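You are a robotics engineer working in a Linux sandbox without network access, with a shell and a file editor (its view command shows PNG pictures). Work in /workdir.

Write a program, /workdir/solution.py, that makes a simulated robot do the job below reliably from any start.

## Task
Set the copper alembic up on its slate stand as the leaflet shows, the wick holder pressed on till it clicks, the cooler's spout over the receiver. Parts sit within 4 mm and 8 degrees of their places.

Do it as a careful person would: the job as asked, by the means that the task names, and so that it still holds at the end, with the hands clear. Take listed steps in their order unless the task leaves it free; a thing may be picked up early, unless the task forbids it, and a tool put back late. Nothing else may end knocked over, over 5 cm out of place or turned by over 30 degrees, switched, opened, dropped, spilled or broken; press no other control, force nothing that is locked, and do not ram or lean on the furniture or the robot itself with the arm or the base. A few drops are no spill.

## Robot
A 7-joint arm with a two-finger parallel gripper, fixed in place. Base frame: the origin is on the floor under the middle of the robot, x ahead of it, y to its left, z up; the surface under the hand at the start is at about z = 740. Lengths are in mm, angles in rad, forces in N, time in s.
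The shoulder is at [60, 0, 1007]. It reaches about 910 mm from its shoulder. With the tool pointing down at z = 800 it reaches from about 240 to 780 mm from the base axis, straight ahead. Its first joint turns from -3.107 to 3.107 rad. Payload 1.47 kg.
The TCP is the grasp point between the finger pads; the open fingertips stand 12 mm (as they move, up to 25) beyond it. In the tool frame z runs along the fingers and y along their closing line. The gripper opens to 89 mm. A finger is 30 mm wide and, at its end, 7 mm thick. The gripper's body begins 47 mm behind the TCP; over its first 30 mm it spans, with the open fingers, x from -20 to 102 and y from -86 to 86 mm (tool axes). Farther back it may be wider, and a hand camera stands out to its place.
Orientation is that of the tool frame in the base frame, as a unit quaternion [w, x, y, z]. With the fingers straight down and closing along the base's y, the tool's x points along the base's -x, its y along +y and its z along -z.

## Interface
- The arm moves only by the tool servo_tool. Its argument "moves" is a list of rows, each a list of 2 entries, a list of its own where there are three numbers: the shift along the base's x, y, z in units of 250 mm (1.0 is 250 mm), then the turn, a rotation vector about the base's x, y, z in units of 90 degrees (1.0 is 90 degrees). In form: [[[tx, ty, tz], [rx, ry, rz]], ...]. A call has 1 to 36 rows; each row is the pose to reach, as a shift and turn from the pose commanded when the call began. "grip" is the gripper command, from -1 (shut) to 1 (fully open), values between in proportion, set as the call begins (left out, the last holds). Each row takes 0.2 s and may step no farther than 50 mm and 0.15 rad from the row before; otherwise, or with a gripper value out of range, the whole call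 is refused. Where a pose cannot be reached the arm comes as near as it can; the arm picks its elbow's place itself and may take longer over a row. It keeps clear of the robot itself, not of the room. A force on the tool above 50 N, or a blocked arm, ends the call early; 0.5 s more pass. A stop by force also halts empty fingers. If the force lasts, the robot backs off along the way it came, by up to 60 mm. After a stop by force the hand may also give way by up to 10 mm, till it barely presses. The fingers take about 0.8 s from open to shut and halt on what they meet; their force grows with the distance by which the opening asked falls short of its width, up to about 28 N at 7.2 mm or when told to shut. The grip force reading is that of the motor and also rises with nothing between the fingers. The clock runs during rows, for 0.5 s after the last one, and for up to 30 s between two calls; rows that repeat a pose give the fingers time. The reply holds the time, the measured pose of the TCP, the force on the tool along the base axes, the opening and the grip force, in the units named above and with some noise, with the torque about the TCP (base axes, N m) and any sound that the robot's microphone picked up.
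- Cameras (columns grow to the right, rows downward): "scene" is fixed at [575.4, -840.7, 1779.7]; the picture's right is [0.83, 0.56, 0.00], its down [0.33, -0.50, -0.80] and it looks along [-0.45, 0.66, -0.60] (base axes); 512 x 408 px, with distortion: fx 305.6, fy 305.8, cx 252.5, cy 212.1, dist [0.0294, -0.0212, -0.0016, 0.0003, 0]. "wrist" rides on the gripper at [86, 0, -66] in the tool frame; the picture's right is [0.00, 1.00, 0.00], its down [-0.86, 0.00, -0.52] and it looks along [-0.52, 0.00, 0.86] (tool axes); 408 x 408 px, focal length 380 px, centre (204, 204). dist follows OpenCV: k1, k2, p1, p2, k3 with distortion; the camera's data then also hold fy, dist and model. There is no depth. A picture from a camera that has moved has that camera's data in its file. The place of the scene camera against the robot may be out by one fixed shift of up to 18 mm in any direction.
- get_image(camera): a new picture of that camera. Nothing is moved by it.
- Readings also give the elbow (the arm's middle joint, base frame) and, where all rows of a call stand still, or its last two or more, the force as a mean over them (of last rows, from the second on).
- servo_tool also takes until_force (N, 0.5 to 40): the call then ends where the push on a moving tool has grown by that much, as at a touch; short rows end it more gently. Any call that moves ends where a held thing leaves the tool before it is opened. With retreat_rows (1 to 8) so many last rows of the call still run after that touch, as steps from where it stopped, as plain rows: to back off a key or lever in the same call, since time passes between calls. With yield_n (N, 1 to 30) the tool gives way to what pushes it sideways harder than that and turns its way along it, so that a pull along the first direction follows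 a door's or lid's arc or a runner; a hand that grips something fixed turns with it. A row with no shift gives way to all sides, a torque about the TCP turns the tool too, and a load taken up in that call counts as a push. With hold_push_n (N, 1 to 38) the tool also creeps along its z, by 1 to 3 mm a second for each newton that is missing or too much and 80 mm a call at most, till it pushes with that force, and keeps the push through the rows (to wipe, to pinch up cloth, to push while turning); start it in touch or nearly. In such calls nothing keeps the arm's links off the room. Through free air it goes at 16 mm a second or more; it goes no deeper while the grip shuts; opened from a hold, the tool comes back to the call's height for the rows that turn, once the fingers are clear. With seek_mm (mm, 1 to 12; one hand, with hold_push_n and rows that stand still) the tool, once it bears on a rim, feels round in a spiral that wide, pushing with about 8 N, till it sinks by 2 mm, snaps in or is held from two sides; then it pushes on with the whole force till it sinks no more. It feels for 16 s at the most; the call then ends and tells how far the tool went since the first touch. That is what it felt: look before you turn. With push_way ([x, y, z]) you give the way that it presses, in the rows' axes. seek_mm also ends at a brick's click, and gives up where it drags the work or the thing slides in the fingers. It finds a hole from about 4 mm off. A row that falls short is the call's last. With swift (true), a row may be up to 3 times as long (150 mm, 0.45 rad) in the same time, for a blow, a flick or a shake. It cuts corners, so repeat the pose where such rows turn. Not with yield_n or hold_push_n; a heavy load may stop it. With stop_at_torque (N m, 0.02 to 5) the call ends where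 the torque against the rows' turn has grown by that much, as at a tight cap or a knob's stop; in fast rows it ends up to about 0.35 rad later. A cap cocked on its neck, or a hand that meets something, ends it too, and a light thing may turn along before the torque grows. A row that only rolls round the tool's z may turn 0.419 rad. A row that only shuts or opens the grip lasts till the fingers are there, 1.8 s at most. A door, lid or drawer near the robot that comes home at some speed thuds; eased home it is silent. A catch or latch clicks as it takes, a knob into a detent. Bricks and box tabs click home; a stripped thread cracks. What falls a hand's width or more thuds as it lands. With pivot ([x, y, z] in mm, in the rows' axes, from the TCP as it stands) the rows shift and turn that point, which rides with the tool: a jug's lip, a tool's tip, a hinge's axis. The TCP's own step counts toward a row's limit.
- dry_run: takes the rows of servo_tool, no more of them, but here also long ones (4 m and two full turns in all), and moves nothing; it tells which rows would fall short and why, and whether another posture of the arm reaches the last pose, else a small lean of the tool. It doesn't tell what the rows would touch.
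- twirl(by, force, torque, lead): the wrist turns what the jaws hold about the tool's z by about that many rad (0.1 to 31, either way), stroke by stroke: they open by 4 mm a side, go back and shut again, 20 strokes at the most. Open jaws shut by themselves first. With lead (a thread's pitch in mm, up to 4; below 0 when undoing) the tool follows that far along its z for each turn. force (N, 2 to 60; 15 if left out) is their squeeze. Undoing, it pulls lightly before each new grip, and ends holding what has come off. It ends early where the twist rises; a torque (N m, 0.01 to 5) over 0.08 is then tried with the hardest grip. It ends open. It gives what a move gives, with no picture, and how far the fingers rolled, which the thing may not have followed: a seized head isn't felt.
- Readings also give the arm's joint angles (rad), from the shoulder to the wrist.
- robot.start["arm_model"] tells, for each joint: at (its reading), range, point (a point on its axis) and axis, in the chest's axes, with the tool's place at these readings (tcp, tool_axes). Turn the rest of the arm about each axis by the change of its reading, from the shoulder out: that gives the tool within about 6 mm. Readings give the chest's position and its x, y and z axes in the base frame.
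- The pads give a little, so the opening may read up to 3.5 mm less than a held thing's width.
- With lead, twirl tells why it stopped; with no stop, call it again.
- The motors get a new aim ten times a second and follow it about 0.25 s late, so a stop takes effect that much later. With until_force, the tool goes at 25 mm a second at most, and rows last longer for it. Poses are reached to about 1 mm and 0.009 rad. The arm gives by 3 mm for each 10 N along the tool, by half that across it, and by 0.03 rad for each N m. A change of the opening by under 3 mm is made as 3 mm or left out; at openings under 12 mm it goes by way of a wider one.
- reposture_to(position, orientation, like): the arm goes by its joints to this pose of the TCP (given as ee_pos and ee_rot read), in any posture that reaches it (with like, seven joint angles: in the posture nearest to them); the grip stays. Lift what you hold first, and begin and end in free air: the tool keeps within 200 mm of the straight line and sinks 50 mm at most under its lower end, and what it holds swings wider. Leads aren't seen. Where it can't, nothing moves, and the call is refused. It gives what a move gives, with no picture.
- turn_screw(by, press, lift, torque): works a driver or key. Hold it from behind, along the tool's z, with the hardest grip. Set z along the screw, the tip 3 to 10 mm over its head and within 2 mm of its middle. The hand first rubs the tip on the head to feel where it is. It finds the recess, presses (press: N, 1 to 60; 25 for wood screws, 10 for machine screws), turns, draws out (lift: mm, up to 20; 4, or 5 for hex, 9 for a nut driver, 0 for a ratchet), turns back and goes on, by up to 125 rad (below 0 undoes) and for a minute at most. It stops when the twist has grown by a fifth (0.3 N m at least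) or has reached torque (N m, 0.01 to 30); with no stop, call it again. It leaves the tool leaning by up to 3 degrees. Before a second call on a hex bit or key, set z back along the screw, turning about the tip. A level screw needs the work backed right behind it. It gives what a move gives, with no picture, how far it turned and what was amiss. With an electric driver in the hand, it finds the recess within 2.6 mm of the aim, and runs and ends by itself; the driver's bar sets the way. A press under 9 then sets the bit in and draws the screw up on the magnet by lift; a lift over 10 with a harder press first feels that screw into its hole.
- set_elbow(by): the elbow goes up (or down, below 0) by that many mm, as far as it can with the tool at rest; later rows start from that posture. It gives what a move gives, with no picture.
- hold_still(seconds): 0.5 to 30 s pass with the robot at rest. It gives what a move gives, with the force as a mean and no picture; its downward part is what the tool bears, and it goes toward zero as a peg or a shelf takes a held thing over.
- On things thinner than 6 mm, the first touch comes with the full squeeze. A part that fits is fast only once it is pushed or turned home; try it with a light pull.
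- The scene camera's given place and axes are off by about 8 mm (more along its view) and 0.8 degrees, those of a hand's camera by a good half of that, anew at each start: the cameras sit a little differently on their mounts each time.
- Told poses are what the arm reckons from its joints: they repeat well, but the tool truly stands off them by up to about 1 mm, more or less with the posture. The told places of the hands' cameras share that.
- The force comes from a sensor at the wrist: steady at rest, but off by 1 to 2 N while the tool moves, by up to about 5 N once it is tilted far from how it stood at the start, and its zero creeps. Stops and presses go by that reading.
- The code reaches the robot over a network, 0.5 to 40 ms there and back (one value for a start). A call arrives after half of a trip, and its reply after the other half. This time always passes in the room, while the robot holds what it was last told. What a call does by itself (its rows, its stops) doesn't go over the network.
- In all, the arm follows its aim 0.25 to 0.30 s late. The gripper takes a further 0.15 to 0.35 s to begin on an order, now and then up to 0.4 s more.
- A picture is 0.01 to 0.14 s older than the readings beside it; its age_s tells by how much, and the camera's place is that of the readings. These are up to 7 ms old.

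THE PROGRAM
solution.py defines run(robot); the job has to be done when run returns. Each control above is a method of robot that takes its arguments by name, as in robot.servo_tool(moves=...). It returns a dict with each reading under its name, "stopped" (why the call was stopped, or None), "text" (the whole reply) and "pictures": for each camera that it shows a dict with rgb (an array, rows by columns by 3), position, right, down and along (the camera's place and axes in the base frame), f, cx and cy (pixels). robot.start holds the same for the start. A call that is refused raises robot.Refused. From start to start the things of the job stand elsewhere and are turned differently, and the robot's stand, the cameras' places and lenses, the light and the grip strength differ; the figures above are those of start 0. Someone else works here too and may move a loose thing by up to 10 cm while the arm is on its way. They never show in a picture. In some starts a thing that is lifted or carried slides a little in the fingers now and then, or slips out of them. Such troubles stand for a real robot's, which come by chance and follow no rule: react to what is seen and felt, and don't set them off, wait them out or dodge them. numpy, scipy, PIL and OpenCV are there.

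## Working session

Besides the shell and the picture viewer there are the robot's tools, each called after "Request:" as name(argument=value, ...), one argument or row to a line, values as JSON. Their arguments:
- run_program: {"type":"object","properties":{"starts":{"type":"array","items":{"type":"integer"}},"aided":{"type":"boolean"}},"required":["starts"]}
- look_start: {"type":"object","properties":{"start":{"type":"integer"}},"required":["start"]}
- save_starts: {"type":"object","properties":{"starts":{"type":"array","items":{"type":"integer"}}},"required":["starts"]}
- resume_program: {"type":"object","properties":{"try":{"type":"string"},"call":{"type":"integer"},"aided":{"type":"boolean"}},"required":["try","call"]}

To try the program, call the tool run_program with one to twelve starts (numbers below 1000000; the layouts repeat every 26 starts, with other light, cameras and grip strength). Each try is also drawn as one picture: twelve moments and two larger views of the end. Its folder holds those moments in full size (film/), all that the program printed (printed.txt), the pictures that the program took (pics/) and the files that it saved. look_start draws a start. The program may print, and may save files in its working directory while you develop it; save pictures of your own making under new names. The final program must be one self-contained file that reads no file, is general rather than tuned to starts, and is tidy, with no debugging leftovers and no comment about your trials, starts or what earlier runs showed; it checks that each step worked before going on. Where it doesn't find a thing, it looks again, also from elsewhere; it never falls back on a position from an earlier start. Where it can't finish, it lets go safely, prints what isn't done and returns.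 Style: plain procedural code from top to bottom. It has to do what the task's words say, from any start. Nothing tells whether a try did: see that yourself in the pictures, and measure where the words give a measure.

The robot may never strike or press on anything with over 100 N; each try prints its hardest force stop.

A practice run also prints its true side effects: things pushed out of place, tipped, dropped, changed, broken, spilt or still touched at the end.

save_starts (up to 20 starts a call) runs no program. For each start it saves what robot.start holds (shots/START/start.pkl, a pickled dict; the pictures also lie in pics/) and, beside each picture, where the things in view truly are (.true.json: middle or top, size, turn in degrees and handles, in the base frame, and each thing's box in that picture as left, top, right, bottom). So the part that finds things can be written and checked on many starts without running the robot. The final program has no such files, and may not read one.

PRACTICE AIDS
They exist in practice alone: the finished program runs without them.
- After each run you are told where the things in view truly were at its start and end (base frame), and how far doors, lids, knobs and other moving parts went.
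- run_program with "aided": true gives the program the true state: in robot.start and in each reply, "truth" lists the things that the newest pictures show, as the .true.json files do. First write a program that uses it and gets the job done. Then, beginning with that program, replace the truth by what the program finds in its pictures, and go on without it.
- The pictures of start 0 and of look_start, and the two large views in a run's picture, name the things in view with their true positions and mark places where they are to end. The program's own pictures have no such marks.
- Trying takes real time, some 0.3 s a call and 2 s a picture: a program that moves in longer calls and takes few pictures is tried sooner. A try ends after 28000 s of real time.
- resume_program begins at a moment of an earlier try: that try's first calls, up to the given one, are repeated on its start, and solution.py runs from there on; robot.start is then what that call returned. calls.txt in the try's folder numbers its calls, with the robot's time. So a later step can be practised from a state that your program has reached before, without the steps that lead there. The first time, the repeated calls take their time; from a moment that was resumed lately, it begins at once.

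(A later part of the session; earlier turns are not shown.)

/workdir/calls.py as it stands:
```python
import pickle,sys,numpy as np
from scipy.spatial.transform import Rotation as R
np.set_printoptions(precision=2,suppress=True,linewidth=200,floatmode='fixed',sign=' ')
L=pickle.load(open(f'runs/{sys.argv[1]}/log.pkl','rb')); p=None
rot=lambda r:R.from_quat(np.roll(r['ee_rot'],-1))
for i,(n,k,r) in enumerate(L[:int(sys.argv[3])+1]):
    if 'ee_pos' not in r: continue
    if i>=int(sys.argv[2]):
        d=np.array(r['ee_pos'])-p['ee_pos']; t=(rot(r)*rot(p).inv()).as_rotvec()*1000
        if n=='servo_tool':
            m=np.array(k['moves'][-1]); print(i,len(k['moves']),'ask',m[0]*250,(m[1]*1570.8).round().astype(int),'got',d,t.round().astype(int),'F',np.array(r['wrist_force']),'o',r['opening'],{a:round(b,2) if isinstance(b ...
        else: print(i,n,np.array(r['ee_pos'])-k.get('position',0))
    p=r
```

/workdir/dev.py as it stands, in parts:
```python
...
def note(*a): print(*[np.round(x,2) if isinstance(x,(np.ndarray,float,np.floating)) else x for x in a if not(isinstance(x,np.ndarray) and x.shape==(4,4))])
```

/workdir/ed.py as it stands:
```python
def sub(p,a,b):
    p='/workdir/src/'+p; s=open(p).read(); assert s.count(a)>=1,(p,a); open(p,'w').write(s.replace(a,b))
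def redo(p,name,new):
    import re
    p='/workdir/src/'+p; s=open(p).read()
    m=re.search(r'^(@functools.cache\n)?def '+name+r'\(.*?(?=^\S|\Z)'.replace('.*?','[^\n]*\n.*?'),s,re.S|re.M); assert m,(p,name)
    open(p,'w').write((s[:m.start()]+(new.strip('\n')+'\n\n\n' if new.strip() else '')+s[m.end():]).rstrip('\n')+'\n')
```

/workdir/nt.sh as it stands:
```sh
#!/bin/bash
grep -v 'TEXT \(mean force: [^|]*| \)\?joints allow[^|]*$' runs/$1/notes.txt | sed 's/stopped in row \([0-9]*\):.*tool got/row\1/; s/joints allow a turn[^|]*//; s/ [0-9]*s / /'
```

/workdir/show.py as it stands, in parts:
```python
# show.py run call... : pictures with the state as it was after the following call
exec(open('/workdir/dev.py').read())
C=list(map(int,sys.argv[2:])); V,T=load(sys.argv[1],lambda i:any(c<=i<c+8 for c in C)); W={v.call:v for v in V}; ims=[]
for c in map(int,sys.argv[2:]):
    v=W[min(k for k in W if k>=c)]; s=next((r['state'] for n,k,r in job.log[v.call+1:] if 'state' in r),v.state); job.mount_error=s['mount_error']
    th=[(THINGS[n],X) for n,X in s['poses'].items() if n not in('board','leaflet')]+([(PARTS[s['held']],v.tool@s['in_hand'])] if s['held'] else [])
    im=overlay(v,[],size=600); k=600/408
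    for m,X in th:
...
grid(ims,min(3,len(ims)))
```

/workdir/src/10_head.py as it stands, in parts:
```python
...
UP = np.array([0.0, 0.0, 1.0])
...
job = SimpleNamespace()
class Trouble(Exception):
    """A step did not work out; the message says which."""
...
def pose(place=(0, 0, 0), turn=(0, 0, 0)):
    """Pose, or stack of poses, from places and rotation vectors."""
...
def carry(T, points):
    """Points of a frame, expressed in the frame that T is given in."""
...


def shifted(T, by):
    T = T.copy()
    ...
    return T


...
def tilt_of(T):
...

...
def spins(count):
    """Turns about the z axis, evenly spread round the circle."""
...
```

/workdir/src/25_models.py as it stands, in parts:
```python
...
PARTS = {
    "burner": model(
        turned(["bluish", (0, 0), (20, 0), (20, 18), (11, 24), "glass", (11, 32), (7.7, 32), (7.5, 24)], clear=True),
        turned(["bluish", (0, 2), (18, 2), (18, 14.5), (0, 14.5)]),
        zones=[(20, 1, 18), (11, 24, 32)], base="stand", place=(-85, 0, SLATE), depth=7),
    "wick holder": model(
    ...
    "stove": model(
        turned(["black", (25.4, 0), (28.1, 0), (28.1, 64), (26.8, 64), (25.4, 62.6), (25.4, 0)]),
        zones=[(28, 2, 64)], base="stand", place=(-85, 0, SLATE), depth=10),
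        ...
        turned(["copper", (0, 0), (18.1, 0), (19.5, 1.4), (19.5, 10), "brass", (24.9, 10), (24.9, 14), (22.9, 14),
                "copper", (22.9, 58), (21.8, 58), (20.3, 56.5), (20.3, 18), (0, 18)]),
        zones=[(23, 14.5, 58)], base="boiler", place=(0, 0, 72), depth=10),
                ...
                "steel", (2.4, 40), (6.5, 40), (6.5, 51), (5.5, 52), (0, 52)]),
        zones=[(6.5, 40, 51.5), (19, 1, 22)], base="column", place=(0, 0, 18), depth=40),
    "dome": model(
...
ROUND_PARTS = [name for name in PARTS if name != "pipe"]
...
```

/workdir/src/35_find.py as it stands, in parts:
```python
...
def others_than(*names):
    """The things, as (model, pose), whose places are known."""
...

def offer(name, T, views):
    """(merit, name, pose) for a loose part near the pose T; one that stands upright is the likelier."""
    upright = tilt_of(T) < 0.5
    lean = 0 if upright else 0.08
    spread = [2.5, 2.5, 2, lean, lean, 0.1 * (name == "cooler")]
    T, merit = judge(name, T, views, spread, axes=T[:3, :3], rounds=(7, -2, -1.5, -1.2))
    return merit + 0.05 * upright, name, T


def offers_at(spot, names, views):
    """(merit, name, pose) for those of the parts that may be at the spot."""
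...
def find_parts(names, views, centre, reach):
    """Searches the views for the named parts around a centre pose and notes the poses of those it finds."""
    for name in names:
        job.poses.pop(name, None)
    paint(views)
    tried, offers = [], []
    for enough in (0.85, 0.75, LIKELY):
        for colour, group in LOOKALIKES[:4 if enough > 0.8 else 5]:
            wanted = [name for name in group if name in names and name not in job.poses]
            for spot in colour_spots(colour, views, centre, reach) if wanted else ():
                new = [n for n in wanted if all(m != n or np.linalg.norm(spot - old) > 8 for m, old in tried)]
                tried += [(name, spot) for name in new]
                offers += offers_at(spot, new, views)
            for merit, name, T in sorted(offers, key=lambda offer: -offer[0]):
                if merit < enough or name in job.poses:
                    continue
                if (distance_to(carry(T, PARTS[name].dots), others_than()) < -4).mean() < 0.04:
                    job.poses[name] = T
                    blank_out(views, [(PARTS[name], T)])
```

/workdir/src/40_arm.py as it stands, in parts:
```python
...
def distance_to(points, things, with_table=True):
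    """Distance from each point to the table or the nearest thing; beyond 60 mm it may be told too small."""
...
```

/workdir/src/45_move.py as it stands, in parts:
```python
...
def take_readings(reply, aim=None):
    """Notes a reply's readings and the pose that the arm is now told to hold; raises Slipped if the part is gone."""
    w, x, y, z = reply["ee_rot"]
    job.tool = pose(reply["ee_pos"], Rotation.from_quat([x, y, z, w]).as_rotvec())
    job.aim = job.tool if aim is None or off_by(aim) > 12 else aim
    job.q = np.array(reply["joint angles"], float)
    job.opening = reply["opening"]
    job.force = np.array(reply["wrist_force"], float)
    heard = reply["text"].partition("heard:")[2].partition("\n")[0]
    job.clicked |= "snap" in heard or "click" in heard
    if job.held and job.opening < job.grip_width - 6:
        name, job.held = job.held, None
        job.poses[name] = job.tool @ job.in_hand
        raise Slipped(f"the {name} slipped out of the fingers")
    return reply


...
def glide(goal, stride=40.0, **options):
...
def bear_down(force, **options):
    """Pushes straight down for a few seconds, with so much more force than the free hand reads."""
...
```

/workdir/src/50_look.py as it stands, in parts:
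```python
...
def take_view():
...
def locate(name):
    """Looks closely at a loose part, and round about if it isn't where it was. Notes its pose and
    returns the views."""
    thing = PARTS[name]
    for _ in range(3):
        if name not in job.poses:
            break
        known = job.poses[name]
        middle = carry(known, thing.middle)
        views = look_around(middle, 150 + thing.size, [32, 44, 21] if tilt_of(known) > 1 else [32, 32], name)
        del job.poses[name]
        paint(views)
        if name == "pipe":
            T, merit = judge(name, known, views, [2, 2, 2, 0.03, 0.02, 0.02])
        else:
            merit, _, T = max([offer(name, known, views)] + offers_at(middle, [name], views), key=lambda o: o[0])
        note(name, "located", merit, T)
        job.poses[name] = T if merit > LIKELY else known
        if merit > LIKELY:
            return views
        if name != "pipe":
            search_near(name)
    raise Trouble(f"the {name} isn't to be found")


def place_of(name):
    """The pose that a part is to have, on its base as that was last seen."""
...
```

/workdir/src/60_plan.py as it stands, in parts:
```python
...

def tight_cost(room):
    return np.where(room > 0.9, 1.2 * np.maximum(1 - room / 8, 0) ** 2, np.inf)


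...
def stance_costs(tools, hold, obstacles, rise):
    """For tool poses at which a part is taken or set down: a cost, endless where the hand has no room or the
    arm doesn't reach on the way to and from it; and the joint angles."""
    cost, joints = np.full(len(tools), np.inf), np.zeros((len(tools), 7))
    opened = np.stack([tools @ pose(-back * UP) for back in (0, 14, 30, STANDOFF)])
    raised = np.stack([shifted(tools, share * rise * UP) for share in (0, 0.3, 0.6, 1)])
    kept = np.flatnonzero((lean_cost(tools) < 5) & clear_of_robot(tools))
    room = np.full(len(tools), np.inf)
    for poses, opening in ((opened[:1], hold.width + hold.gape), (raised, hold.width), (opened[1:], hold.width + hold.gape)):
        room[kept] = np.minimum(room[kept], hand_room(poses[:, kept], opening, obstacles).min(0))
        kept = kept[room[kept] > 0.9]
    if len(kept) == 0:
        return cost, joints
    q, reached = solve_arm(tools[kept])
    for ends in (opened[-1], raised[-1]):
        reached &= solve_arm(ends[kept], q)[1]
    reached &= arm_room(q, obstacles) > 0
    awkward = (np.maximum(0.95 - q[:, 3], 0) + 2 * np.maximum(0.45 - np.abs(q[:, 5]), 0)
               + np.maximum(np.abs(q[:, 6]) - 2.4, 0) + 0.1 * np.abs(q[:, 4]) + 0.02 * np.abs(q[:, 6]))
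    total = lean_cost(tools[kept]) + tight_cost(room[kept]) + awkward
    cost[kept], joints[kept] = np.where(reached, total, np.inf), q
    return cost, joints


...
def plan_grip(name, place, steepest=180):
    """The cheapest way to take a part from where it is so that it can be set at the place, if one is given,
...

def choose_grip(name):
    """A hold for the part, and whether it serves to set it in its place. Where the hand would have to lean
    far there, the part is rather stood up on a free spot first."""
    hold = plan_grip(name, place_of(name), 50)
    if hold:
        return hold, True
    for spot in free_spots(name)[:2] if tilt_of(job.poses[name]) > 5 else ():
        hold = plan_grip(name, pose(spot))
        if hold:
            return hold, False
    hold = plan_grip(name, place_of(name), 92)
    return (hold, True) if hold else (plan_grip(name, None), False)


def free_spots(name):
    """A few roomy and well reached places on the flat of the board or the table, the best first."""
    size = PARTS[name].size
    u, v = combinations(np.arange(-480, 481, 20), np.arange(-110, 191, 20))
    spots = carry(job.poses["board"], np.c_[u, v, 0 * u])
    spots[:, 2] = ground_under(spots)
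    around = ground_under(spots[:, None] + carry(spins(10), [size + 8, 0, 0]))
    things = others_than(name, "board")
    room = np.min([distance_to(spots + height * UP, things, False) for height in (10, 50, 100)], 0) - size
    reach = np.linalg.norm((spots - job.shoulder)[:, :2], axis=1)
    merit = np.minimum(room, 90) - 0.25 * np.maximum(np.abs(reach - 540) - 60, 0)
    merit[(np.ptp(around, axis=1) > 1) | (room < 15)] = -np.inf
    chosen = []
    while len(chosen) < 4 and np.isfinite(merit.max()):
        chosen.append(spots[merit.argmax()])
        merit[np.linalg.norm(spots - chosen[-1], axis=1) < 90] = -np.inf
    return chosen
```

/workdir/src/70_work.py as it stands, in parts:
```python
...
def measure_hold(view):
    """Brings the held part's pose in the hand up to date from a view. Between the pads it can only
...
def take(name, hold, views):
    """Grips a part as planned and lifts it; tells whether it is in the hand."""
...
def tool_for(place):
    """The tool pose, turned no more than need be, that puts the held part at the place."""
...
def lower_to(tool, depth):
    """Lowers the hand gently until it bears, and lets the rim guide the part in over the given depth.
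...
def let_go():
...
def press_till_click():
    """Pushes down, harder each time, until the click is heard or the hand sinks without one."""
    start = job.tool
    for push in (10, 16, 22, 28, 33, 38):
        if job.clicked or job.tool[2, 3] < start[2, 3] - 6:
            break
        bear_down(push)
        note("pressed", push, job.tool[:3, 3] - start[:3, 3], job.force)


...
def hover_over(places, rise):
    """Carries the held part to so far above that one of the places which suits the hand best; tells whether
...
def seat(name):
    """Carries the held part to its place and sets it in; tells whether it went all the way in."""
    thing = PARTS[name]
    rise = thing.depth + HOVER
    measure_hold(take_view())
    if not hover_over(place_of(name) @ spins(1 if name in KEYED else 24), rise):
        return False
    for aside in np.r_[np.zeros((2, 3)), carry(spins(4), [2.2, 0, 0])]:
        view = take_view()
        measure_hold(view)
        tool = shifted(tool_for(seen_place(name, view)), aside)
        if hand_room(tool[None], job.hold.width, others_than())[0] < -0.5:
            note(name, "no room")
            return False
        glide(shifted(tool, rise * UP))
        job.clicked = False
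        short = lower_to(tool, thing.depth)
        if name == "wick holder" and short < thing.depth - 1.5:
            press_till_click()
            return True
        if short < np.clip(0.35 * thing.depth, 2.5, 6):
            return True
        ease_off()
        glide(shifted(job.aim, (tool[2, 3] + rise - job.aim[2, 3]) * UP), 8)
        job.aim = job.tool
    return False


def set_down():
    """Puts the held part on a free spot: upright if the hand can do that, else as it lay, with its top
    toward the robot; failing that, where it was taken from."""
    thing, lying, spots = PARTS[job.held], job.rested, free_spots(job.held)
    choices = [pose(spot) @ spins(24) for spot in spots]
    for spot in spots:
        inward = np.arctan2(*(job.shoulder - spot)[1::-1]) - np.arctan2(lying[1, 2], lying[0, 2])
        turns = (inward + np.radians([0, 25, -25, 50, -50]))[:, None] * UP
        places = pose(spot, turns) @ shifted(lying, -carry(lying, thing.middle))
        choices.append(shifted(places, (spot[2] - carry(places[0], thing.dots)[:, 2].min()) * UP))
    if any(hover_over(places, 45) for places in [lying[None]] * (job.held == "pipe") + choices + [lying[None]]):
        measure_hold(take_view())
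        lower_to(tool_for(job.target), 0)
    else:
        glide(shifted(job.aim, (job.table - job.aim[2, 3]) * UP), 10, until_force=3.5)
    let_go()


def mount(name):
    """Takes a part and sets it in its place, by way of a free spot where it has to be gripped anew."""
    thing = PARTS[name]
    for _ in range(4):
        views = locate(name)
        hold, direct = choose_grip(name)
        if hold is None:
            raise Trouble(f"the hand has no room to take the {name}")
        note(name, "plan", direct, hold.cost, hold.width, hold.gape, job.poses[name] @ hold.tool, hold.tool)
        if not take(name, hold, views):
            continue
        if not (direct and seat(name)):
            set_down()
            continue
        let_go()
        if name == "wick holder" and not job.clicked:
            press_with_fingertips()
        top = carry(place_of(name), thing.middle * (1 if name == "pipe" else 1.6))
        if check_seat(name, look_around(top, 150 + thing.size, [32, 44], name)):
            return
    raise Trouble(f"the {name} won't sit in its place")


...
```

View /workdir/v/a.png

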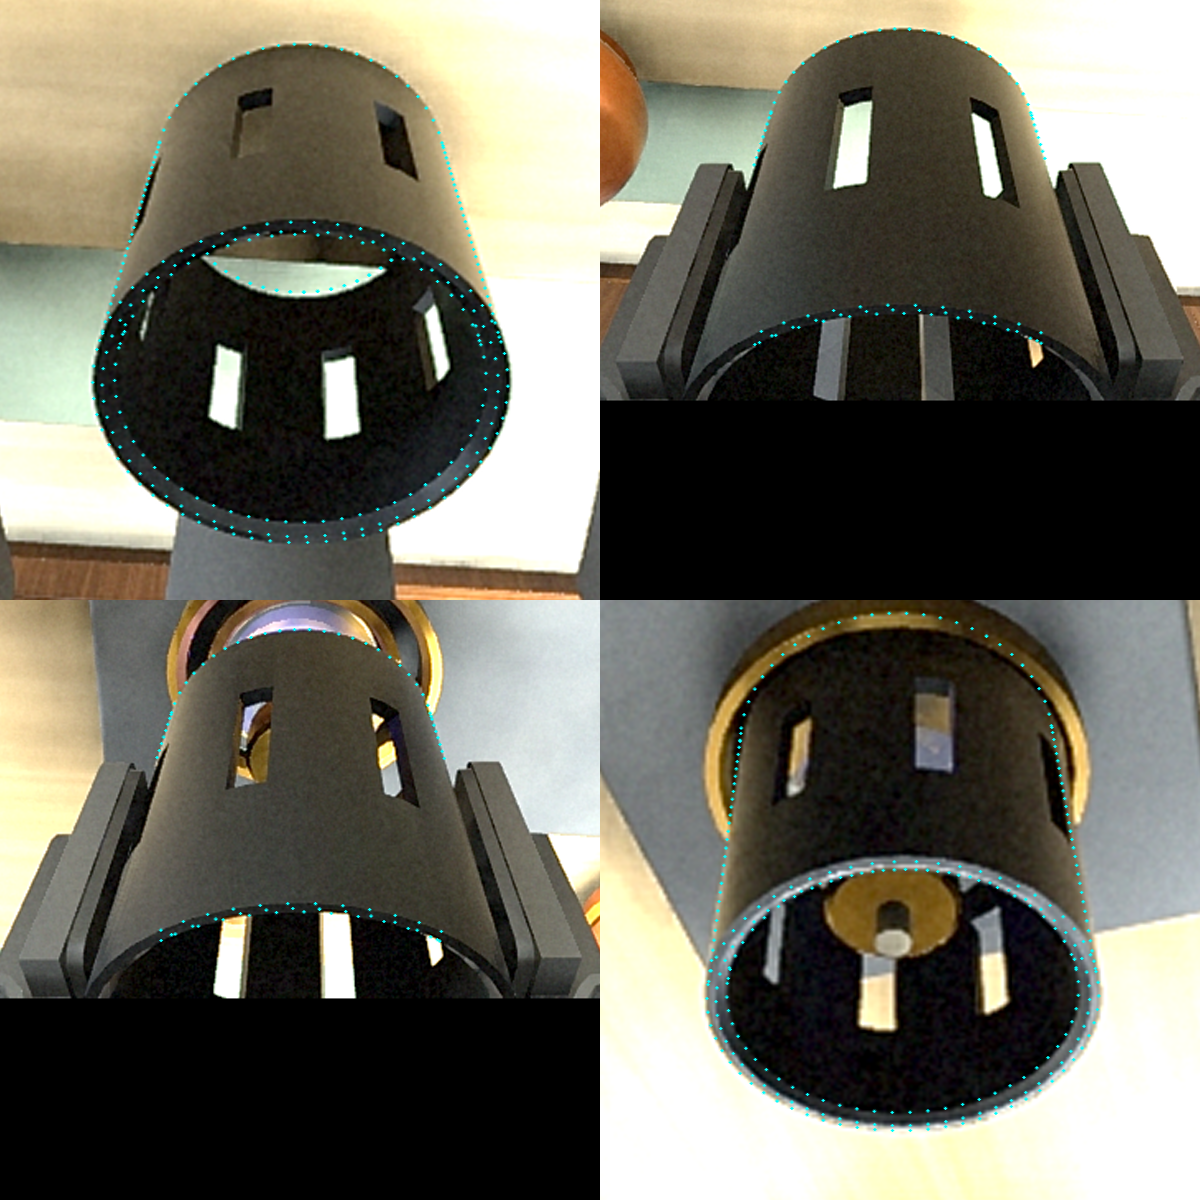

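```bash
cd /workdir && export OMP_NUM_THREADS=1 && python3 - <<'P'
from ed import *
sub('25_models.py','(25.4, 0), (28.1, 0), (28.1, 64), (26.8, 64), (25.4, 62.6), (25.4, 0)','(26, 0), (28.5, 0), (28.5, 64), (27.2, 64), (25.8, 62.5), (26, 0)')
sub('25_models.py','(20.3, 18), (0, 18)','(20.3, 22), (0, 22)')
sub('25_models.py','place=(0, 0, 18), depth=40','place=(0, 0, 22), depth=36')
sub('45_move.py','if job.held and job.opening < job.grip_width - 6:','if job.held and (job.opening < job.grip_width - 6 or "left the tool" in reply["text"]):')
sub('35_find.py','''    return merit + 0.05 * upright, name, T
''','''    return (merit + 0.05 * upright) * has_room(name, T), name, T
''')
sub('35_find.py','''def offer(name, T, views):''','''def has_room(name, T):
    """Whether a part can be at the pose without reaching into a known thing."""
    solid = others_than(name, *(base for base in BASES[name] if stands_in(name, T)))
    return (distance_to(carry(T, PARTS[name].dots), solid) < -4).mean() < 0.04


def offer(name, T, views):''')
redo('35_find.py','has_room','''
def has_room(name, T):
    """Whether a part can be at the pose without reaching into a known thing."""
    return (distance_to(carry(T, PARTS[name].dots), others_than(name)) < -4).mean() < 0.04
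''')
sub('35_find.py','''                if merit < enough or name in job.poses:
                    continue
                if (distance_to(carry(T, PARTS[name].dots), others_than()) < -4).mean() < 0.04:
''','''                if merit >= enough and name not in job.poses and has_room(name, T):
''')
sub('35_find.py','''    return (merit + 0.05 * upright) * has_room(name, T), name, T
''','''    return merit + 0.05 * upright, name, T
''')
sub('50_look.py','''            merit, _, T = max([offer(name, known, views)] + offers_at(middle, [name], views), key=lambda o: o[0])
''','''            offers = [found for found in offers_at(middle, [name], views) if has_room(name, found[2])]
            merit, _, T = max([offer(name, known, views)] + offers, key=lambda found: found[0])
''')
sub('60_plan.py','''def tight_cost(room):
    return np.where(room > 0.9,''','''def tight_cost(room):
    """What it costs to come so near to things; plans keep a margin that a loaded hand may use up."""
    return np.where(room > (0.1 if job.held else 1.0),''')
sub('60_plan.py','kept = kept[room[kept] > 0.9]','kept = kept[np.isfinite(tight_cost(room[kept]))]')
sub('70_work.py','''        if name == "wick holder" and short < thing.depth - 1.5:
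            press_till_click()
            return True
''','''        if name == "wick holder" and short < thing.depth + 0.5:
            press_till_click()
            short = 0 if job.clicked else job.tool[2, 3] - tool[2, 3] - 2
''')
sub('70_work.py','''        bear_down(push)
''','''        bear_down(push, yield_n=0.1 * push)
''')
sub('70_work.py','''        if hold is None:
            raise Trouble(f"the hand has no room to take the {name}")
''','''        if hold is None:
            make_room(name)
            continue
''')
sub('70_work.py','''def mount(name):''','''def make_room(name):
    """Moves a loose neighbour that may be in the hand's way to a free spot."""
    dots = carry(job.poses[name], PARTS[name].dots)
    loose = [other for other in ROUND_PARTS if other in job.poses and other not in job.seated + [name]]
    gaps = [distance_to(dots, [(PARTS[other], job.poses[other])], False).min() for other in loose]
    for gap, other in sorted(zip(gaps, loose)):
        if gap > 70:
            break
        views = locate(other)
        hold = choose_grip(other, False)[0]
        note(name, "needs room from", other, gap, bool(hold))
        if hold and take(other, hold, views):
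            set_down()
            return
    raise Trouble(f"the hand has no room to take the {name}")


def mount(name):''')
sub('70_work.py','choose_grip(name)','choose_grip(name, True)')
redo('60_plan.py','choose_grip','''
def choose_grip(name, is_next):
    """A hold for the part, and whether it serves to set it in its place, which only the next part needs.
    Where the hand would have to lean far there, the part is rather stood up on a free spot first."""
    hold = is_next and plan_grip(name, place_of(name), 50)
    if hold:
        return hold, True
    for spot in free_spots(name)[:2] if tilt_of(job.poses[name]) > 5 else ():
        hold = plan_grip(name, pose(spot))
        if hold:
            return hold, False
    hold = is_next and plan_grip(name, place_of(name), 92)
    return (hold, True) if hold else (plan_grip(name, None), False)
''')
sub('60_plan.py','np.arange(-480, 481, 20), np.arange(-110, 191, 20)','np.arange(-420, 421, 20), np.arange(-110, 191, 20)')
redo('70_work.py','set_down','''
def set_down():
    """Puts the held part on a free spot: upright if the hand can do that, else as it lay, with its top
    toward the robot; failing that, where it was taken from."""
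    thing, lying, spots = PARTS[job.held], job.rested, free_spots(job.held)
    choices = [pose(spot) @ spins(24) for spot in spots]
    for spot in spots:
        inward = np.arctan2(*(job.shoulder - spot)[1::-1]) - np.arctan2(lying[1, 2], lying[0, 2])
        turns = (inward + np.radians([0, 25, -25, 50, -50]))[:, None] * UP
        places = pose(spot, turns) @ shifted(lying, -carry(lying, thing.middle))
        choices.append(shifted(places, (spot[2] - carry(places[0], thing.dots)[:, 2].min()) * UP))
    for places in [lying[None]] if job.held == "pipe" else choices + [lying[None]]:
        if hover_over(places, 45):
            measure_hold(take_view())
            tool = tool_for(job.target)
            if lower_to(tool, 0) < 8:
                break
            glide(shifted(tool, 45 * UP), 10)
    else:
        glide(shifted(job.aim, (job.table - job.aim[2, 3]) * UP), 10, until_force=3.5)
    let_go()
''')
sub('70_work.py','for _ in range(4):\n        views','for _ in range(3):\n        views')
P
./build.sh
```

```text
1853 solution.py
```

Request:
run_program(
  starts=[0,9,25],
  aided=true,
)

```text
start 0: the program ran to its end; ended at 570 s after 395 calls; force stops 0; side effects: none; picture: runs/015_start0/film.png
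truly, at the start (base frame, mm): glass spirit burner middle [271.0, 270.0, 768.0], turned -122.0 degrees; slotted iron stove middle [150.0, 402.0, 784.0], turned -57.0 degrees; round copper boiler middle [202.0, 621.0, 793.0], turned -102.0 degrees; copper herb column middle [334.0, 222.0, 781.0], turned 41.0 degrees; packed herb insert middle [248.0, 472.0, 778.0], turned -10.0 degrees; copper onion dome middle [338.0, 542.0, 785.0], turned -136.0 degrees; blue banded receiver middle [406.0, 160.0, 777.0], turned -46.0 degrees; spouted copper cooler middle [607.0, 259.0, 789.0], turned 160.0 degrees; copper cooling coil middle [606.0, 106.0, 804.0], turned 87.0 degrees; swan neck pipe middle [474.0, 410.0, 817.0], turned -45.0 degrees; brass wick holder middle [537.0, 176.0, 763.0], turned 96.0 degrees; slate alembic stand middle [403.0, 347.0, 801.0], turned -45.0 degrees; alembic parts board middle [396.0, 340.0, 789.0], turned -45.0 degrees
truly, at the end (base frame, mm): slotted iron stove middle [342.0, 407.0, 802.0], turned -72.0 degrees; round copper boiler middle [342.0, 407.0, 869.0], turned -118.0 degrees; copper herb column middle [342.0, 407.0, 929.0], turned 56.0 degrees; copper onion dome middle [342.0, 406.0, 982.0], turned -135.0 degrees; blue banded receiver middle [477.0, 273.0, 795.0], turned -47.0 degrees; spouted copper cooler middle [446.0, 304.0, 874.0], turned -45.0 degrees; copper cooling coil middle [436.0, 315.0, 893.0], turned 117.0 degrees; swan neck pipe middle [390.0, 361.0, 994.0], turned -44.0 degrees
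The alembic is set up.

start 9: the program ran to its end; ended at 298 s after 197 calls; force stops 0; side effects: none; picture: runs/015_start9/film.png
truly, at the start (base frame, mm): glass spirit burner middle [439.0, 243.0, 768.0], turned 75.0 degrees; slotted iron stove middle [333.0, 373.0, 784.0], turned 110.0 degrees; round copper boiler middle [398.0, 552.0, 793.0], turned -71.0 degrees; copper herb column middle [541.0, 203.0, 781.0], turned 83.0 degrees; packed herb insert middle [579.0, 490.0, 778.0], turned -155.0 degrees; copper onion dome middle [254.0, 428.0, 785.0], turned -58.0 degrees; blue banded receiver middle [672.0, 85.0, 777.0], turned -145.0 degrees; spouted copper cooler middle [816.0, 209.0, 789.0], turned -110.0 degrees; copper cooling coil middle [767.0, 87.0, 804.0], turned -135.0 degrees; swan neck pipe middle [650.0, 375.0, 817.0], turned -45.0 degrees; brass wick holder middle [427.0, 439.0, 763.0], turned -180.0 degrees; slate alembic stand middle [580.0, 311.0, 801.0], turned -45.0 degrees; alembic parts board middle [573.0, 304.0, 789.0], turned -45.0 degrees
truly, at the end (base frame, mm): glass spirit burner middle [519.0, 372.0, 786.0], turned 91.0 degrees; slotted iron stove middle [519.0, 371.0, 802.0], turned 110.0 degrees; round copper boiler middle [399.0, 560.0, 793.0], turned -61.0 degrees; copper herb column middle [541.0, 203.0, 781.0], turned 83.0 degrees; packed herb insert middle [579.0, 490.0, 778.0], turned -155.0 degrees; copper onion dome middle [254.0, 428.0, 785.0], turned -58.0 degrees; blue banded receiver middle [672.0, 85.0, 777.0], turned -145.0 degrees; spouted copper cooler middle [816.0, 210.0, 789.0], turned -110.0 degrees; copper cooling coil middle [767.0, 87.0, 804.0], turned -135.0 degrees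; swan neck pipe middle [650.0, 375.0, 817.0], turned -45.0 degrees; brass wick holder middle [519.0, 372.0, 806.0], turned -179.0 degrees
Trouble: the boiler slipped out of the fingers.
Trouble: the boiler slipped out of the fingers.
Not in place: boiler, column, herb insert, dome, receiver, cooler, coil, pipe.

start 25: the program ran to its end; ended at 786 s after 500 calls; force stops 0; side effects: none; picture: runs/015_start25/film.png
truly, at the start (base frame, mm): glass spirit burner middle [390.0, 227.0, 768.0], turned -47.0 degrees; slotted iron stove middle [268.0, 356.0, 784.0], turned -151.0 degrees; round copper boiler middle [325.0, 570.0, 793.0], turned -129.0 degrees; copper herb column middle [363.0, 443.0, 781.0], turned -45.0 degrees; packed herb insert middle [495.0, 458.0, 778.0], turned 103.0 degrees; blue banded receiver middle [518.0, 132.0, 777.0], turned 148.0 degrees; spouted copper cooler middle [736.0, 223.0, 789.0], turned -97.0 degrees; copper cooling coil middle [702.0, 56.0, 804.0], turned 75.0 degrees; swan neck pipe middle [580.0, 375.0, 817.0], turned -45.0 degrees
truly, at the end (base frame, mm): slotted iron stove middle [448.0, 371.0, 802.0], turned -151.0 degrees; round copper boiler middle [449.0, 371.0, 869.0], turned -143.0 degrees; copper herb column middle [449.0, 371.0, 929.0], turned -59.0 degrees; copper onion dome middle [448.0, 370.0, 982.0], turned 125.0 degrees; blue banded receiver middle [584.0, 237.0, 795.0], turned -90.0 degrees; spouted copper cooler middle [552.0, 268.0, 874.0], turned -45.0 degrees; copper cooling coil middle [540.0, 279.0, 893.0], turned 105.0 degrees; swan neck pipe middle [494.0, 325.0, 994.0], turned -44.0 degrees
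Trouble: the herb insert won't sit in its place.
The alembic is set up.
```

```bash
cd /workdir && cat > nb.sh <<'P'
#!/bin/bash
# brief notes: only what is unusual
/workdir/nt.sh $1 | python3 -c "
import sys,re
for l in sys.stdin:
    l=l.rstrip(); n=[float(x) for x in re.findall(r'-?\d+\.?\d*',l)]
    if ' in hand ' in l and n[1]>.28 and max(map(abs,n[2:]))<.8: continue
    if ' base seen ' in l and n[1]>.25 and max(map(abs,n[2:]))<.9: continue
    if ' gripped ' in l and abs(n[1]-n[2])<1.3: continue
    if ' before the grip ' in l and n[1]>.3 and n[2]<n[1]+.03: continue
    if ' located ' in l and n[1]>.85 and n[-1]<1: continue
    if ' lowered ' in l and n[3]<1.6 and 'True' in l: continue
    if ' checked ' in l and n[1]>.28 and max(map(abs,n[2:5]))<1.6 and n[5]<2 and n[6]<3: continue
    if ' plan True ' in l and n[7]>160 and n[-1]>160: continue
    if 'heard: snap' in l and 'thud' not in l: continue
    print(l[:170])
"
P
chmod +x nb.sh; ./nt.sh 015_start0 | cut -c1-140; echo; ./nb.sh 015_start9; echo; ./nb.sh 015_start25
```

```text
44 surveyed [] []
48 burner located 1.00 <[271.7 270.5 750.9] t0.0>
48 burner plan True 1.04 22 17 <[268.3 266.8 799.7] t180.0> <[-3.37 -3.69 48.7] t180.0>
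51 burner before the grip 0.40 0.40 <[271.7 270.4 751.0] t0.0>
54 burner gripped 21.6 22 [0.00 -0.60 3.50]
56 burner in hand 0.38 [-0.13 0.03 0.18] [-0.00 -0.07 0.00]
58 burner in hand 0.34 [-0.09 -0.10 0.02] [0.02 -0.07 -0.00]
58 burner base seen 0.43 [-0.38 -0.31 0.00]
62 burner lowered True [0.70 0.52 0.55] [0.20 -0.60 0.30] [0.10 0.00 -0.70]
70 burner checked 0.34 [0.03 -0.39 1.11] 0.13 0
78 wick holder located 1.20 <[537.4 175.9 751.0] t0.0>
78 wick holder plan True 2.25 22 17 <[537.4 175.9 784.5] t168.7> <[-0.03 -0.01 33.5] t168.7>
83 wick holder before the grip 0.49 0.49 <[537.4 175.9 751.1] t0.0>
86 wick holder gripped 22.0 22 [-0.20 0.00 0.00]
88 wick holder in hand 0.53 [-0.07 0.11 -0.06] [-0.00 0.02 0.00]
92 wick holder in hand 0.50 [-0.01 0.00 0.04] [0.01 0.00 -0.00]
92 wick holder base seen 0.35 [-0.23 -0.51 0.01]
96 wick holder lowered True [0.23 0.35 7.2] [0.00 -0.20 1.10] [0.00 0.00 -0.10]
97 wick holder bore [0.13 0.45 6.1] [0.29 -0.03 -0.05] [0.50 -0.60 5.6]
98 wick holder bore [0.03 0.45 6.1] [0.29 -0.03 -0.05] [0.60 -0.70 5.6]
99 pressed 10 [0.50 0.30 -1.70] [-0.40 -0.70 10.3]
100 pressed 16 [0.50 0.60 -2.60] [-1.20 -0.90 15.1]
101 TEXT heard: snap
101 pressed 22 [0.80 0.70 -7.0] [-0.50 -1.40 21.2]
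109 wick holder checked 0.46 [-0.29 0.58 0.21] 0.56 0
113 stove located 1.07 <[149.9 402.1 751.0] t0.0>
113 stove plan True 0.20 56 17 <[148.0 392.3 793.0] t180.0> <[-1.95 -9.8 41.9] t180.0>
116 stove before the grip 0.38 0.36 <[149.9 402.2 751.1] t0.0>
119 stove gripped 58.0 56 [-0.60 0.00 0.20]
126 stove located 1.09 <[150.0 402.2 751.3] t0.0>
126 stove plan True 0.20 56 17 <[146.7 392.8 793.3] t180.0> <[-3.36 -9.4 41.9] t180.0>
129 stove before the grip 0.37 0.38 <[150.1 402.3 751.4] t0.0>
132 stove gripped 57.6 56 [-0.20 0.10 0.10]
134 stove in hand 0.40 [0.16 0.30 0.21] [-0.04 -0.11 0.01]
138 stove in hand 0.41 [0.09 -0.05 0.02] [-0.06 -0.02 -0.00]
138 stove base seen 0.46 [-0.42 -0.10 0.00]
142 stove lowered True [-0.20 0.09 1.06] [-0.10 0.20 -1.90] [-0.10 -0.10 -1.70]
143 stove bore [-0.20 0.29 0.86] [-0.04 -0.05 -0.00] [0.10 0.70 0.50]
151 stove checked 0.40 [0.22 -0.47 1.22] 0.84 0
155 boiler located 1.10 <[202.2 621.1 750.9] t0.0>
155 boiler plan True 0.09 46 17 <[202.2 621.1 839.1] t180.0> <[-0.00 0.00 88.2] t180.0>
158 boiler before the grip 0.39 0.40 <[202.2 621.0 750.9] t0.0>
161 boiler gripped 44.4 46 [-1.00 0.30 0.40]
163 boiler in hand 0.42 [-0.17 0.29 -0.18] [-0.03 -0.04 0.00]
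166 boiler in hand 0.45 [0.01 -0.04 -0.14] [0.03 -0.03 0.00]
166 boiler base seen 0.38 [-0.52 0.75 -0.00]
170 boiler lowered True [-0.24 -0.31 1.18] [-0.10 0.10 -1.90] [-0.10 0.20 -1.80]
171 boiler bore [-0.44 -0.01 1.08] [-0.05 -0.19 0.16] [0.20 0.50 0.60]
179 boiler checked 0.44 [-0.82 0.25 0.86] 0.10 0
184 column located 1.04 <[333.8 222.6 751.2] t0.0>
184 column plan True 0.01 46 17 <[333.8 222.6 793.2] t180.0> <[0.00 0.00 41.9] t180.0>
187 column before the grip 0.42 0.42 <[333.8 222.6 751.2] t0.0>
190 column gripped 45.6 46 [0.10 0.50 0.20]
192 column in hand 0.49 [-0.10 0.04 0.09] [-0.03 -0.08 0.00]
195 column in hand 0.50 [-0.09 0.04 0.05] [-0.01 -0.06 0.00]
195 column base seen 0.39 [-0.14 -0.02 0.01]
199 column lowered True [0.17 0.16 0.65] [-0.40 -0.10 0.70] [-0.10 0.40 -0.80]
207 column checked 0.44 [0.04 -0.90 0.44] 0.34 0
212 herb insert located 1.12 <[248.3 472.2 751.0] t0.0>
212 herb insert plan True 0.83 13.0 17 <[248.3 472.2 817.4] t180.0> <[0.00 0.00 66.4] t180.0>
215 herb insert before the grip 0.44 0.44 <[248.2 472.1 751.1] t0.0>
218 herb insert gripped 12.8 13.0 [0.00 0.40 0.10]
220 herb insert in hand 0.43 [-0.27 -0.23 -0.13] [0.07 -0.05 0.00]
224 herb insert in hand 0.44 [-0.09 -0.01 -0.03] [0.05 -0.03 -0.00]
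224 herb insert base seen 0.43 [0.22 -0.09 0.00]
228 herb insert lowered True [-0.36 -0.26 0.60] [-0.40 0.40 0.10] [-0.30 0.40 -0.40]
236 herb insert checked 0.45 [0.17 -0.17 0.67] 0.12 0
243 dome located 1.18 <[338.0 542.0 750.6] t0.0>
243 dome plan True 0.36 16 17 <[338.0 542.0 828.5] t180.0> <[0.00 0.00 77.9] t180.0>
246 dome before the grip 0.46 0.45 <[337.8 542.0 750.8] t0.0>
249 dome gripped 15.9 16 [-0.20 0.30 0.00]
251 dome in hand 0.45 [0.08 0.15 -0.22] [-0.05 0.09 -0.00]
254 dome in hand 0.50 [0.74 0.36 -0.95] [-0.26 -0.22 -0.00]
254 dome base seen 0.45 [0.08 0.01 0.00]
258 dome lowered True [0.00 0.32 1.28] [-0.20 0.50 0.00] [-0.30 0.60 -1.00]
259 dome bore [0.00 0.42 1.28] [0.13 0.03 -0.10] [-0.90 -0.30 3.00]
267 dome checked 0.46 [-0.36 -0.35 0.54] 0.28 0
271 receiver located 1.02 <[406.1 160.2 750.5] t0.0>
271 receiver plan True 0.64 36 17 <[417.1 150.8 788.7] t168.7> <[11.1 -9.4 38.2] t168.7>
274 receiver before the grip 0.45 0.45 <[406.1 160.2 750.5] t0.0>
277 receiver gripped 35.6 36 [-0.40 0.50 -0.20]
279 receiver in hand 0.48 [0.16 0.00 0.21] [-0.00 -0.08 -0.00]
281 receiver in hand 0.38 [0.04 0.15 0.01] [-0.03 0.01 -0.00]
281 receiver base seen 0.49 [-0.26 0.08 -0.01]
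285 receiver lowered True [-0.21 0.35 0.19] [-0.70 0.30 0.50] [-0.30 0.40 -0.40]
294 receiver checked 0.42 [-1.06 -0.15 0.60] 0.67 0
298 cooler located 1.07 <[620.8 254.0 750.6] t0.0>
298 cooler plan True 0.05 58 17 <[620.8 254.0 798.3] t180.0> <[0.00 -0.00 47.7] t180.0>
301 cooler before the grip 0.44 0.44 <[620.9 253.9 750.6] t0.0>
304 cooler gripped 56.0 58 [-0.30 0.60 0.10]
306 cooler in hand 0.46 [-0.12 -0.03 -0.01] [0.00 -0.03 0.00]
309 cooler in hand 0.48 [0.02 -0.02 0.00] [-0.00 0.00 -0.10]
309 cooler base seen 0.43 [0.03 0.00 0.00]
313 cooler lowered True [0.78 -0.26 9.8] [-0.60 0.30 -1.60] [-0.30 0.60 -1.50]
314 cooler bore [0.88 -0.26 -0.46] [0.03 0.03 -0.08] [-1.60 0.00 2.90]
322 cooler checked 0.44 [0.42 0.38 -0.03] 0.08 0.42
327 coil located 1.02 <[606.0 105.9 750.9] t0.0>
327 coil plan True 0.00 16 17 <[606.0 105.9 859.9] t180.0> <[0.00 0.00 109.0] t180.0>
330 coil before the grip 0.40 0.40 <[606.1 105.8 750.8] t0.0>
333 coil gripped 15.9 16 [-0.50 0.50 -0.30]
335 coil in hand 0.38 [-0.13 0.40 -0.14] [-0.05 -0.02 -0.00]
338 coil in hand 0.41 [0.15 0.02 -0.06] [0.02 0.05 -0.00]
338 coil base seen 0.43 [0.15 -0.13 -0.00]
342 coil lowered True [0.44 -0.64 -0.26] [-0.40 0.60 -0.10] [-0.70 0.20 -1.40]
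350 coil checked 0.43 [-0.36 -0.20 -0.35] 0.77 0
354 pipe located 0.98 <[474.0 410.6 753.3] t0.2>
354 pipe plan True 0.08 9.6 20 <[477.1 406.9 863.1] t179.8> <[5.00 -0.00 109.8] t180.0>
357 pipe before the grip 0.43 0.43 <[474.0 410.7 753.3] t0.2>
360 pipe gripped 10.0 9.6 [-0.50 0.40 -0.30]
362 pipe in hand 0.41 [-0.07 0.29 -0.06] [-0.07 -0.02 0.09]
365 pipe in hand 0.43 [-0.13 0.04 -0.04] [-0.13 -0.03 0.04]
365 pipe base seen 0.44 [1.06 -0.53 -0.00]
369 pipe lowered True [0.32 0.30 -0.81] [-0.40 0.50 0.10] [-0.40 0.60 -1.00]
377 pipe checked 0.41 [0.59 1.32 -0.29] 0.29 0.09
391 stove checked 0.33 [0.86 -2.81 0.12] 1.64 0
391 boiler checked 0.49 [-1.58 2.60 0.24] 0.17 0
391 column checked 0.42 [0.12 -0.49 0.48] 0.62 0
391 dome checked 0.43 [1.13 0.24 0.51] 0.49 0
391 receiver checked 0.38 [-0.61 0.36 0.60] 0.21 0
391 cooler checked 0.44 [0.40 0.36 -0.11] 0.14 0.15
391 coil checked 0.43 [0.42 1.60 -0.84] 0.86 0
391 pipe checked 0.41 [0.17 -0.56 -1.07] 0.16 0.25

40 surveyed [] []
59 burner bore [0.06 0.38 1.20] [0.18 -0.09 0.05] [0.10 0.00 4.80]
87 wick holder lowered True [0.51 0.16 7.1] [0.30 -0.20 1.60] [0.40 -0.10 -0.40]
88 wick holder bore [0.61 0.16 6.4] [0.11 0.02 -0.00] [-0.80 -0.80 4.50]
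89 wick holder bore [0.61 0.26 6.4] [0.11 0.02 -0.00] [-0.50 -0.80 4.40]
90 pressed 10 [0.00 0.50 -1.50] [-1.20 -1.30 9.3]
91 pressed 16 [0.40 0.70 -5.8] [-0.70 -0.80 14.6]
140 STOPPED reposture_to the held thing left the tool; the commanded pose is now the measured one
140 TEXT heard: thud | stopped: the held thing left the tool; the commanded pose is now the measured one
140 TROUBLE the boiler slipped out of the fingers
183 surveyed [burner wick holder stove] []
194 STOPPED servo_tool stopped in row 8: the held thing left the tool; the commanded pose is now the measured one
194 TROUBLE the boiler slipped out of the fingers

48 surveyed [] []
66 burner lowered True [0.10 -0.10 1.68] [0.10 0.30 0.70] [-0.20 0.00 -0.30]
67 burner bore [0.50 0.20 1.48] [-0.22 0.33 -0.10] [1.00 -0.10 3.60]
97 wick holder lowered True [0.19 0.21 6.2] [-0.10 -0.20 1.40] [0.10 0.10 0.30]
98 wick holder bore [0.39 0.31 5.6] [0.04 -0.17 -0.15] [0.40 -0.60 5.2]
99 pressed 10 [0.10 0.30 -0.90] [-0.10 -0.10 9.5]
100 pressed 16 [0.40 0.60 -5.9] [-0.90 -1.30 16.3]
120 stove in hand 0.43 [1.59 -0.02 -1.46] [-0.09 -0.48 -0.00]
128 stove lowered True [0.56 0.48 2.61] [0.70 0.30 -1.30] [0.00 0.10 -1.50]
129 stove bore [0.46 0.68 2.41] [0.02 -0.18 -0.00] [2.50 0.90 2.10]
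137 stove checked 0.37 [-0.09 -1.67 0.57] 1.06 0
268 TROUBLE the herb insert won't sit in its place
312 surveyed [burner wick holder stove boiler column] []
357 dome in hand 0.47 [0.62 0.24 -1.16] [-0.20 -0.26 -0.00]
365 dome bore [0.16 -0.35 1.34] [0.15 -0.35 -0.11] [1.20 -0.40 4.60]
420 cooler lowered True [0.81 -0.01 9.7] [0.40 -0.70 -0.60] [0.30 -0.50 -0.90]
421 cooler bore [0.81 0.09 -0.25] [0.08 -0.15 -0.16] [1.10 -0.30 3.10]
474 pipe base seen 0.42 [-1.68 -0.29 0.00]
486 pipe checked 0.38 [-0.06 -2.10 -1.21] 0.65 0.04
```

View /workdir/runs/015_start0/film.png

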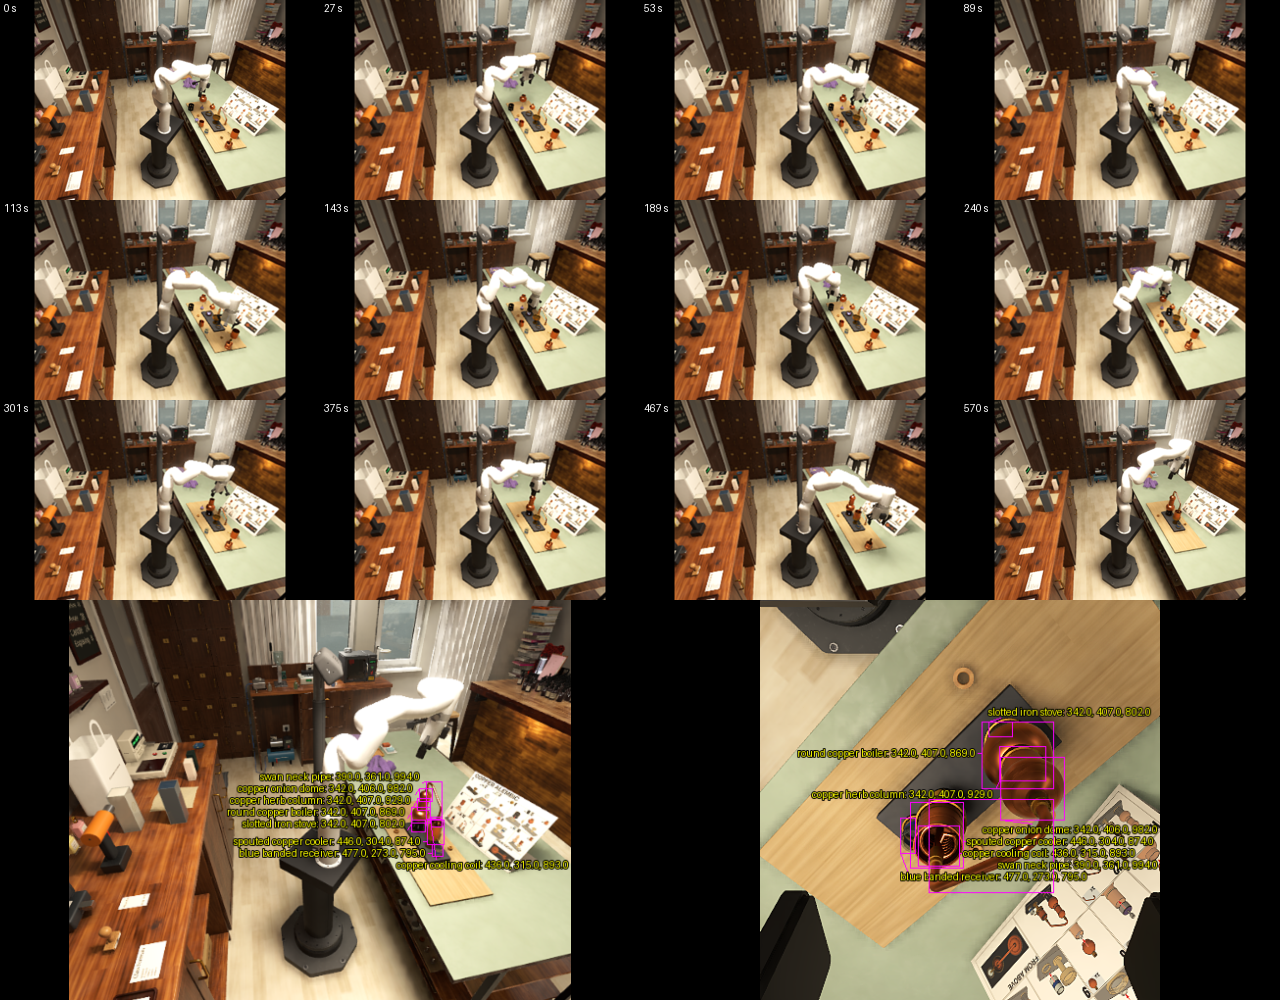

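```bash
cd /workdir && export OMP_NUM_THREADS=1 && ./nt.sh 015_start25 | awk '$1>215 && $1<345' | cut -c1-150; ./nt.sh 015_start9 | awk '$1>125' | cut -c1-150; python3 calls.py 015_start9 134 141;  python3 calls.py 015_start9 190 195; python3 show.py 015_start9 133 138 190
```

```text
225 herb insert located 1.06 <[495.5 458.6 752.1] t0.0>
225 herb insert plan True 0.85 13.0 17 <[495.5 458.6 818.6] t180.0> <[0.00 0.00 66.4] t180.0>
230 herb insert before the grip 0.42 0.42 <[495.5 458.6 752.1] t0.0>
233 herb insert gripped 12.9 13.0 [0.10 -0.20 0.60]
235 herb insert in hand 0.40 [-0.12 0.22 -0.25] [-0.01 0.01 -0.00]
237 herb insert in hand 0.40 [0.07 -0.04 -0.08] [0.02 0.03 -0.00]
240 herb insert lowered True [-0.08 0.21 0.14] [0.10 -0.40 1.00] [0.30 -0.30 0.10]
250 herb insert located 1.07 <[495.3 459.1 752.4] t0.0>
250 herb insert plan True 0.85 13.0 17 <[495.3 459.1 818.8] t180.0> <[-0.00 -0.00 66.4] t180.0>
255 herb insert before the grip 0.42 0.42 <[495.4 459.1 752.4] t0.0>
258 herb insert gripped 12.9 13.0 [0.00 -0.20 0.60]
260 herb insert in hand 0.41 [-0.03 0.20 -0.09] [-0.02 0.01 -0.00]
262 herb insert in hand 0.41 [0.01 0.01 -0.03] [-0.02 0.00 0.00]
265 herb insert lowered True [0.18 0.26 0.02] [-0.20 -0.60 0.90] [0.10 -0.40 0.00]
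268 TROUBLE the herb insert won't sit in its place
312 stove checked 0.39 [1.16 0.25 -1.20] 1.62 0
312 boiler checked 0.46 [-0.76 -0.15 0.58] 0.59 0
312 column checked 0.41 [0.01 -0.05 0.70] 0.25 0
312 surveyed [burner wick holder stove boiler column] []
319 herb insert located 1.07 <[495.4 459.0 752.3] t0.0>
319 herb insert plan True 0.85 13.0 17 <[495.4 459.0 818.7] t180.0> <[0.00 0.00 66.4] t180.0>
324 herb insert before the grip 0.42 0.42 <[495.4 459.0 752.2] t0.0>
327 herb insert gripped 12.9 13.0 [0.00 -0.60 0.70]
329 herb insert in hand 0.39 [0.11 0.07 0.05] [-0.05 0.01 0.00]
332 herb insert in hand 0.43 [0.05 0.19 0.01] [-0.10 0.03 0.00]
332 herb insert base seen 0.41 [-0.22 -0.18 0.00]
336 herb insert lowered True [0.54 0.31 0.32] [0.40 -0.50 1.10] [0.30 -0.80 0.30]
344 herb insert checked 0.43 [-0.92 -0.92 0.81] 1.01 0
127 stove checked 0.40 [0.67 -0.84 0.62] 1.06 0
131 boiler located 1.09 <[397.0 552.7 752.0] t0.0>
131 boiler plan True 0.09 46 17 <[397.0 552.7 840.2] t180.0> <[0.00 0.00 88.2] t180.0>
134 boiler before the grip 0.41 0.41 <[397.0 552.7 752.0] t0.0>
137 boiler gripped 45.6 46 [0.40 -0.80 0.20]
139 boiler in hand 0.43 [-0.15 -0.25 -0.02] [0.03 -0.07 -0.00]
140 STOPPED reposture_to the held thing left the tool; the commanded pose is now the measured one
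140 TEXT heard: thud | stopped: the held thing left the tool; the commanded pose is now the measured one
140 TROUBLE the boiler slipped out of the fingers
183 stove checked 0.38 [0.17 0.46 0.85] 0.96 0
183 surveyed [burner wick holder stove] []
187 boiler located 1.12 <[398.4 560.7 750.9] t0.0>
187 boiler plan True 0.10 46 17 <[398.4 560.7 839.2] t180.0> <[0.00 0.00 88.2] t180.0>
190 boiler before the grip 0.42 0.42 <[398.4 560.7 751.0] t0.0>
193 boiler gripped 45.6 46 [1.10 -0.50 -0.20]
194 STOPPED servo_tool stopped in row 8: the held thing left the tool; the commanded pose is now the measured one
194 TROUBLE the boiler slipped out of the fingers
135 2 ask [  0.04  -0.07 -19.98] [ 0  0  0] got [ -0.30  -0.20 -20.10] [ 0  0  0] F [ 0.00  0.00  0.10] o 62.7 {'until_force': 6} 
136 9 ask [ -0.00  -0.00 -35.00] [ 0  0  0] got [ -0.10   0.20 -35.40] [ 0  0  0] F [-0.50  0.00 -0.10] o 62.7 {'until_force': 6} 
137 1 ask [ 0.00  0.00  0.00] [ 0  0  0] got [ 0.40 -0.30  0.10] [ 0  0  0] F [ 0.40 -0.80  0.20] o 45.6 {'grip': -0.23} 
138 8 ask [  0.00   0.00  45.00] [ 0  0  0] got [-0.90  0.50 45.80] [ 2  1  0] F [-0.40 -0.30 -2.20] o 45.6 {} 
140 reposture_to [-0.08  0.34  1.69]
141 reposture_to [-0.42 -0.25 -0.01]
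191 2 ask [ -0.01  -0.02 -19.95] [ 0  0  0] got [  0.00   0.20 -20.30] [ 0  0  0] F [-0.30 -0.20 -0.30] o 62.4 {'until_force': 6} 
192 9 ask [ -0.00  -0.00 -35.00] [ 0  0  0] got [ -0.10  -0.10 -35.70] [-3  1  0] F [-0.30 -0.30 -0.20] o 62.4 {'until_force': 6} 
193 1 ask [ 0.00  0.00  0.00] [ 0  0  0] got [ 0.30  0.00  1.40] [ 0  0  0] F [ 1.10 -0.50 -0.20] o 45.6 {'grip': -0.23} 
194 8 ask [  0.00   0.00  45.00] [ 0  0  0] got [  0.20   0.30  39.10] [ 3 -1  0] F [-0.10 -0.60  0.00] o 33.6 {} STOP
195 reposture_to [ 0.67 -0.97  1.82]
```

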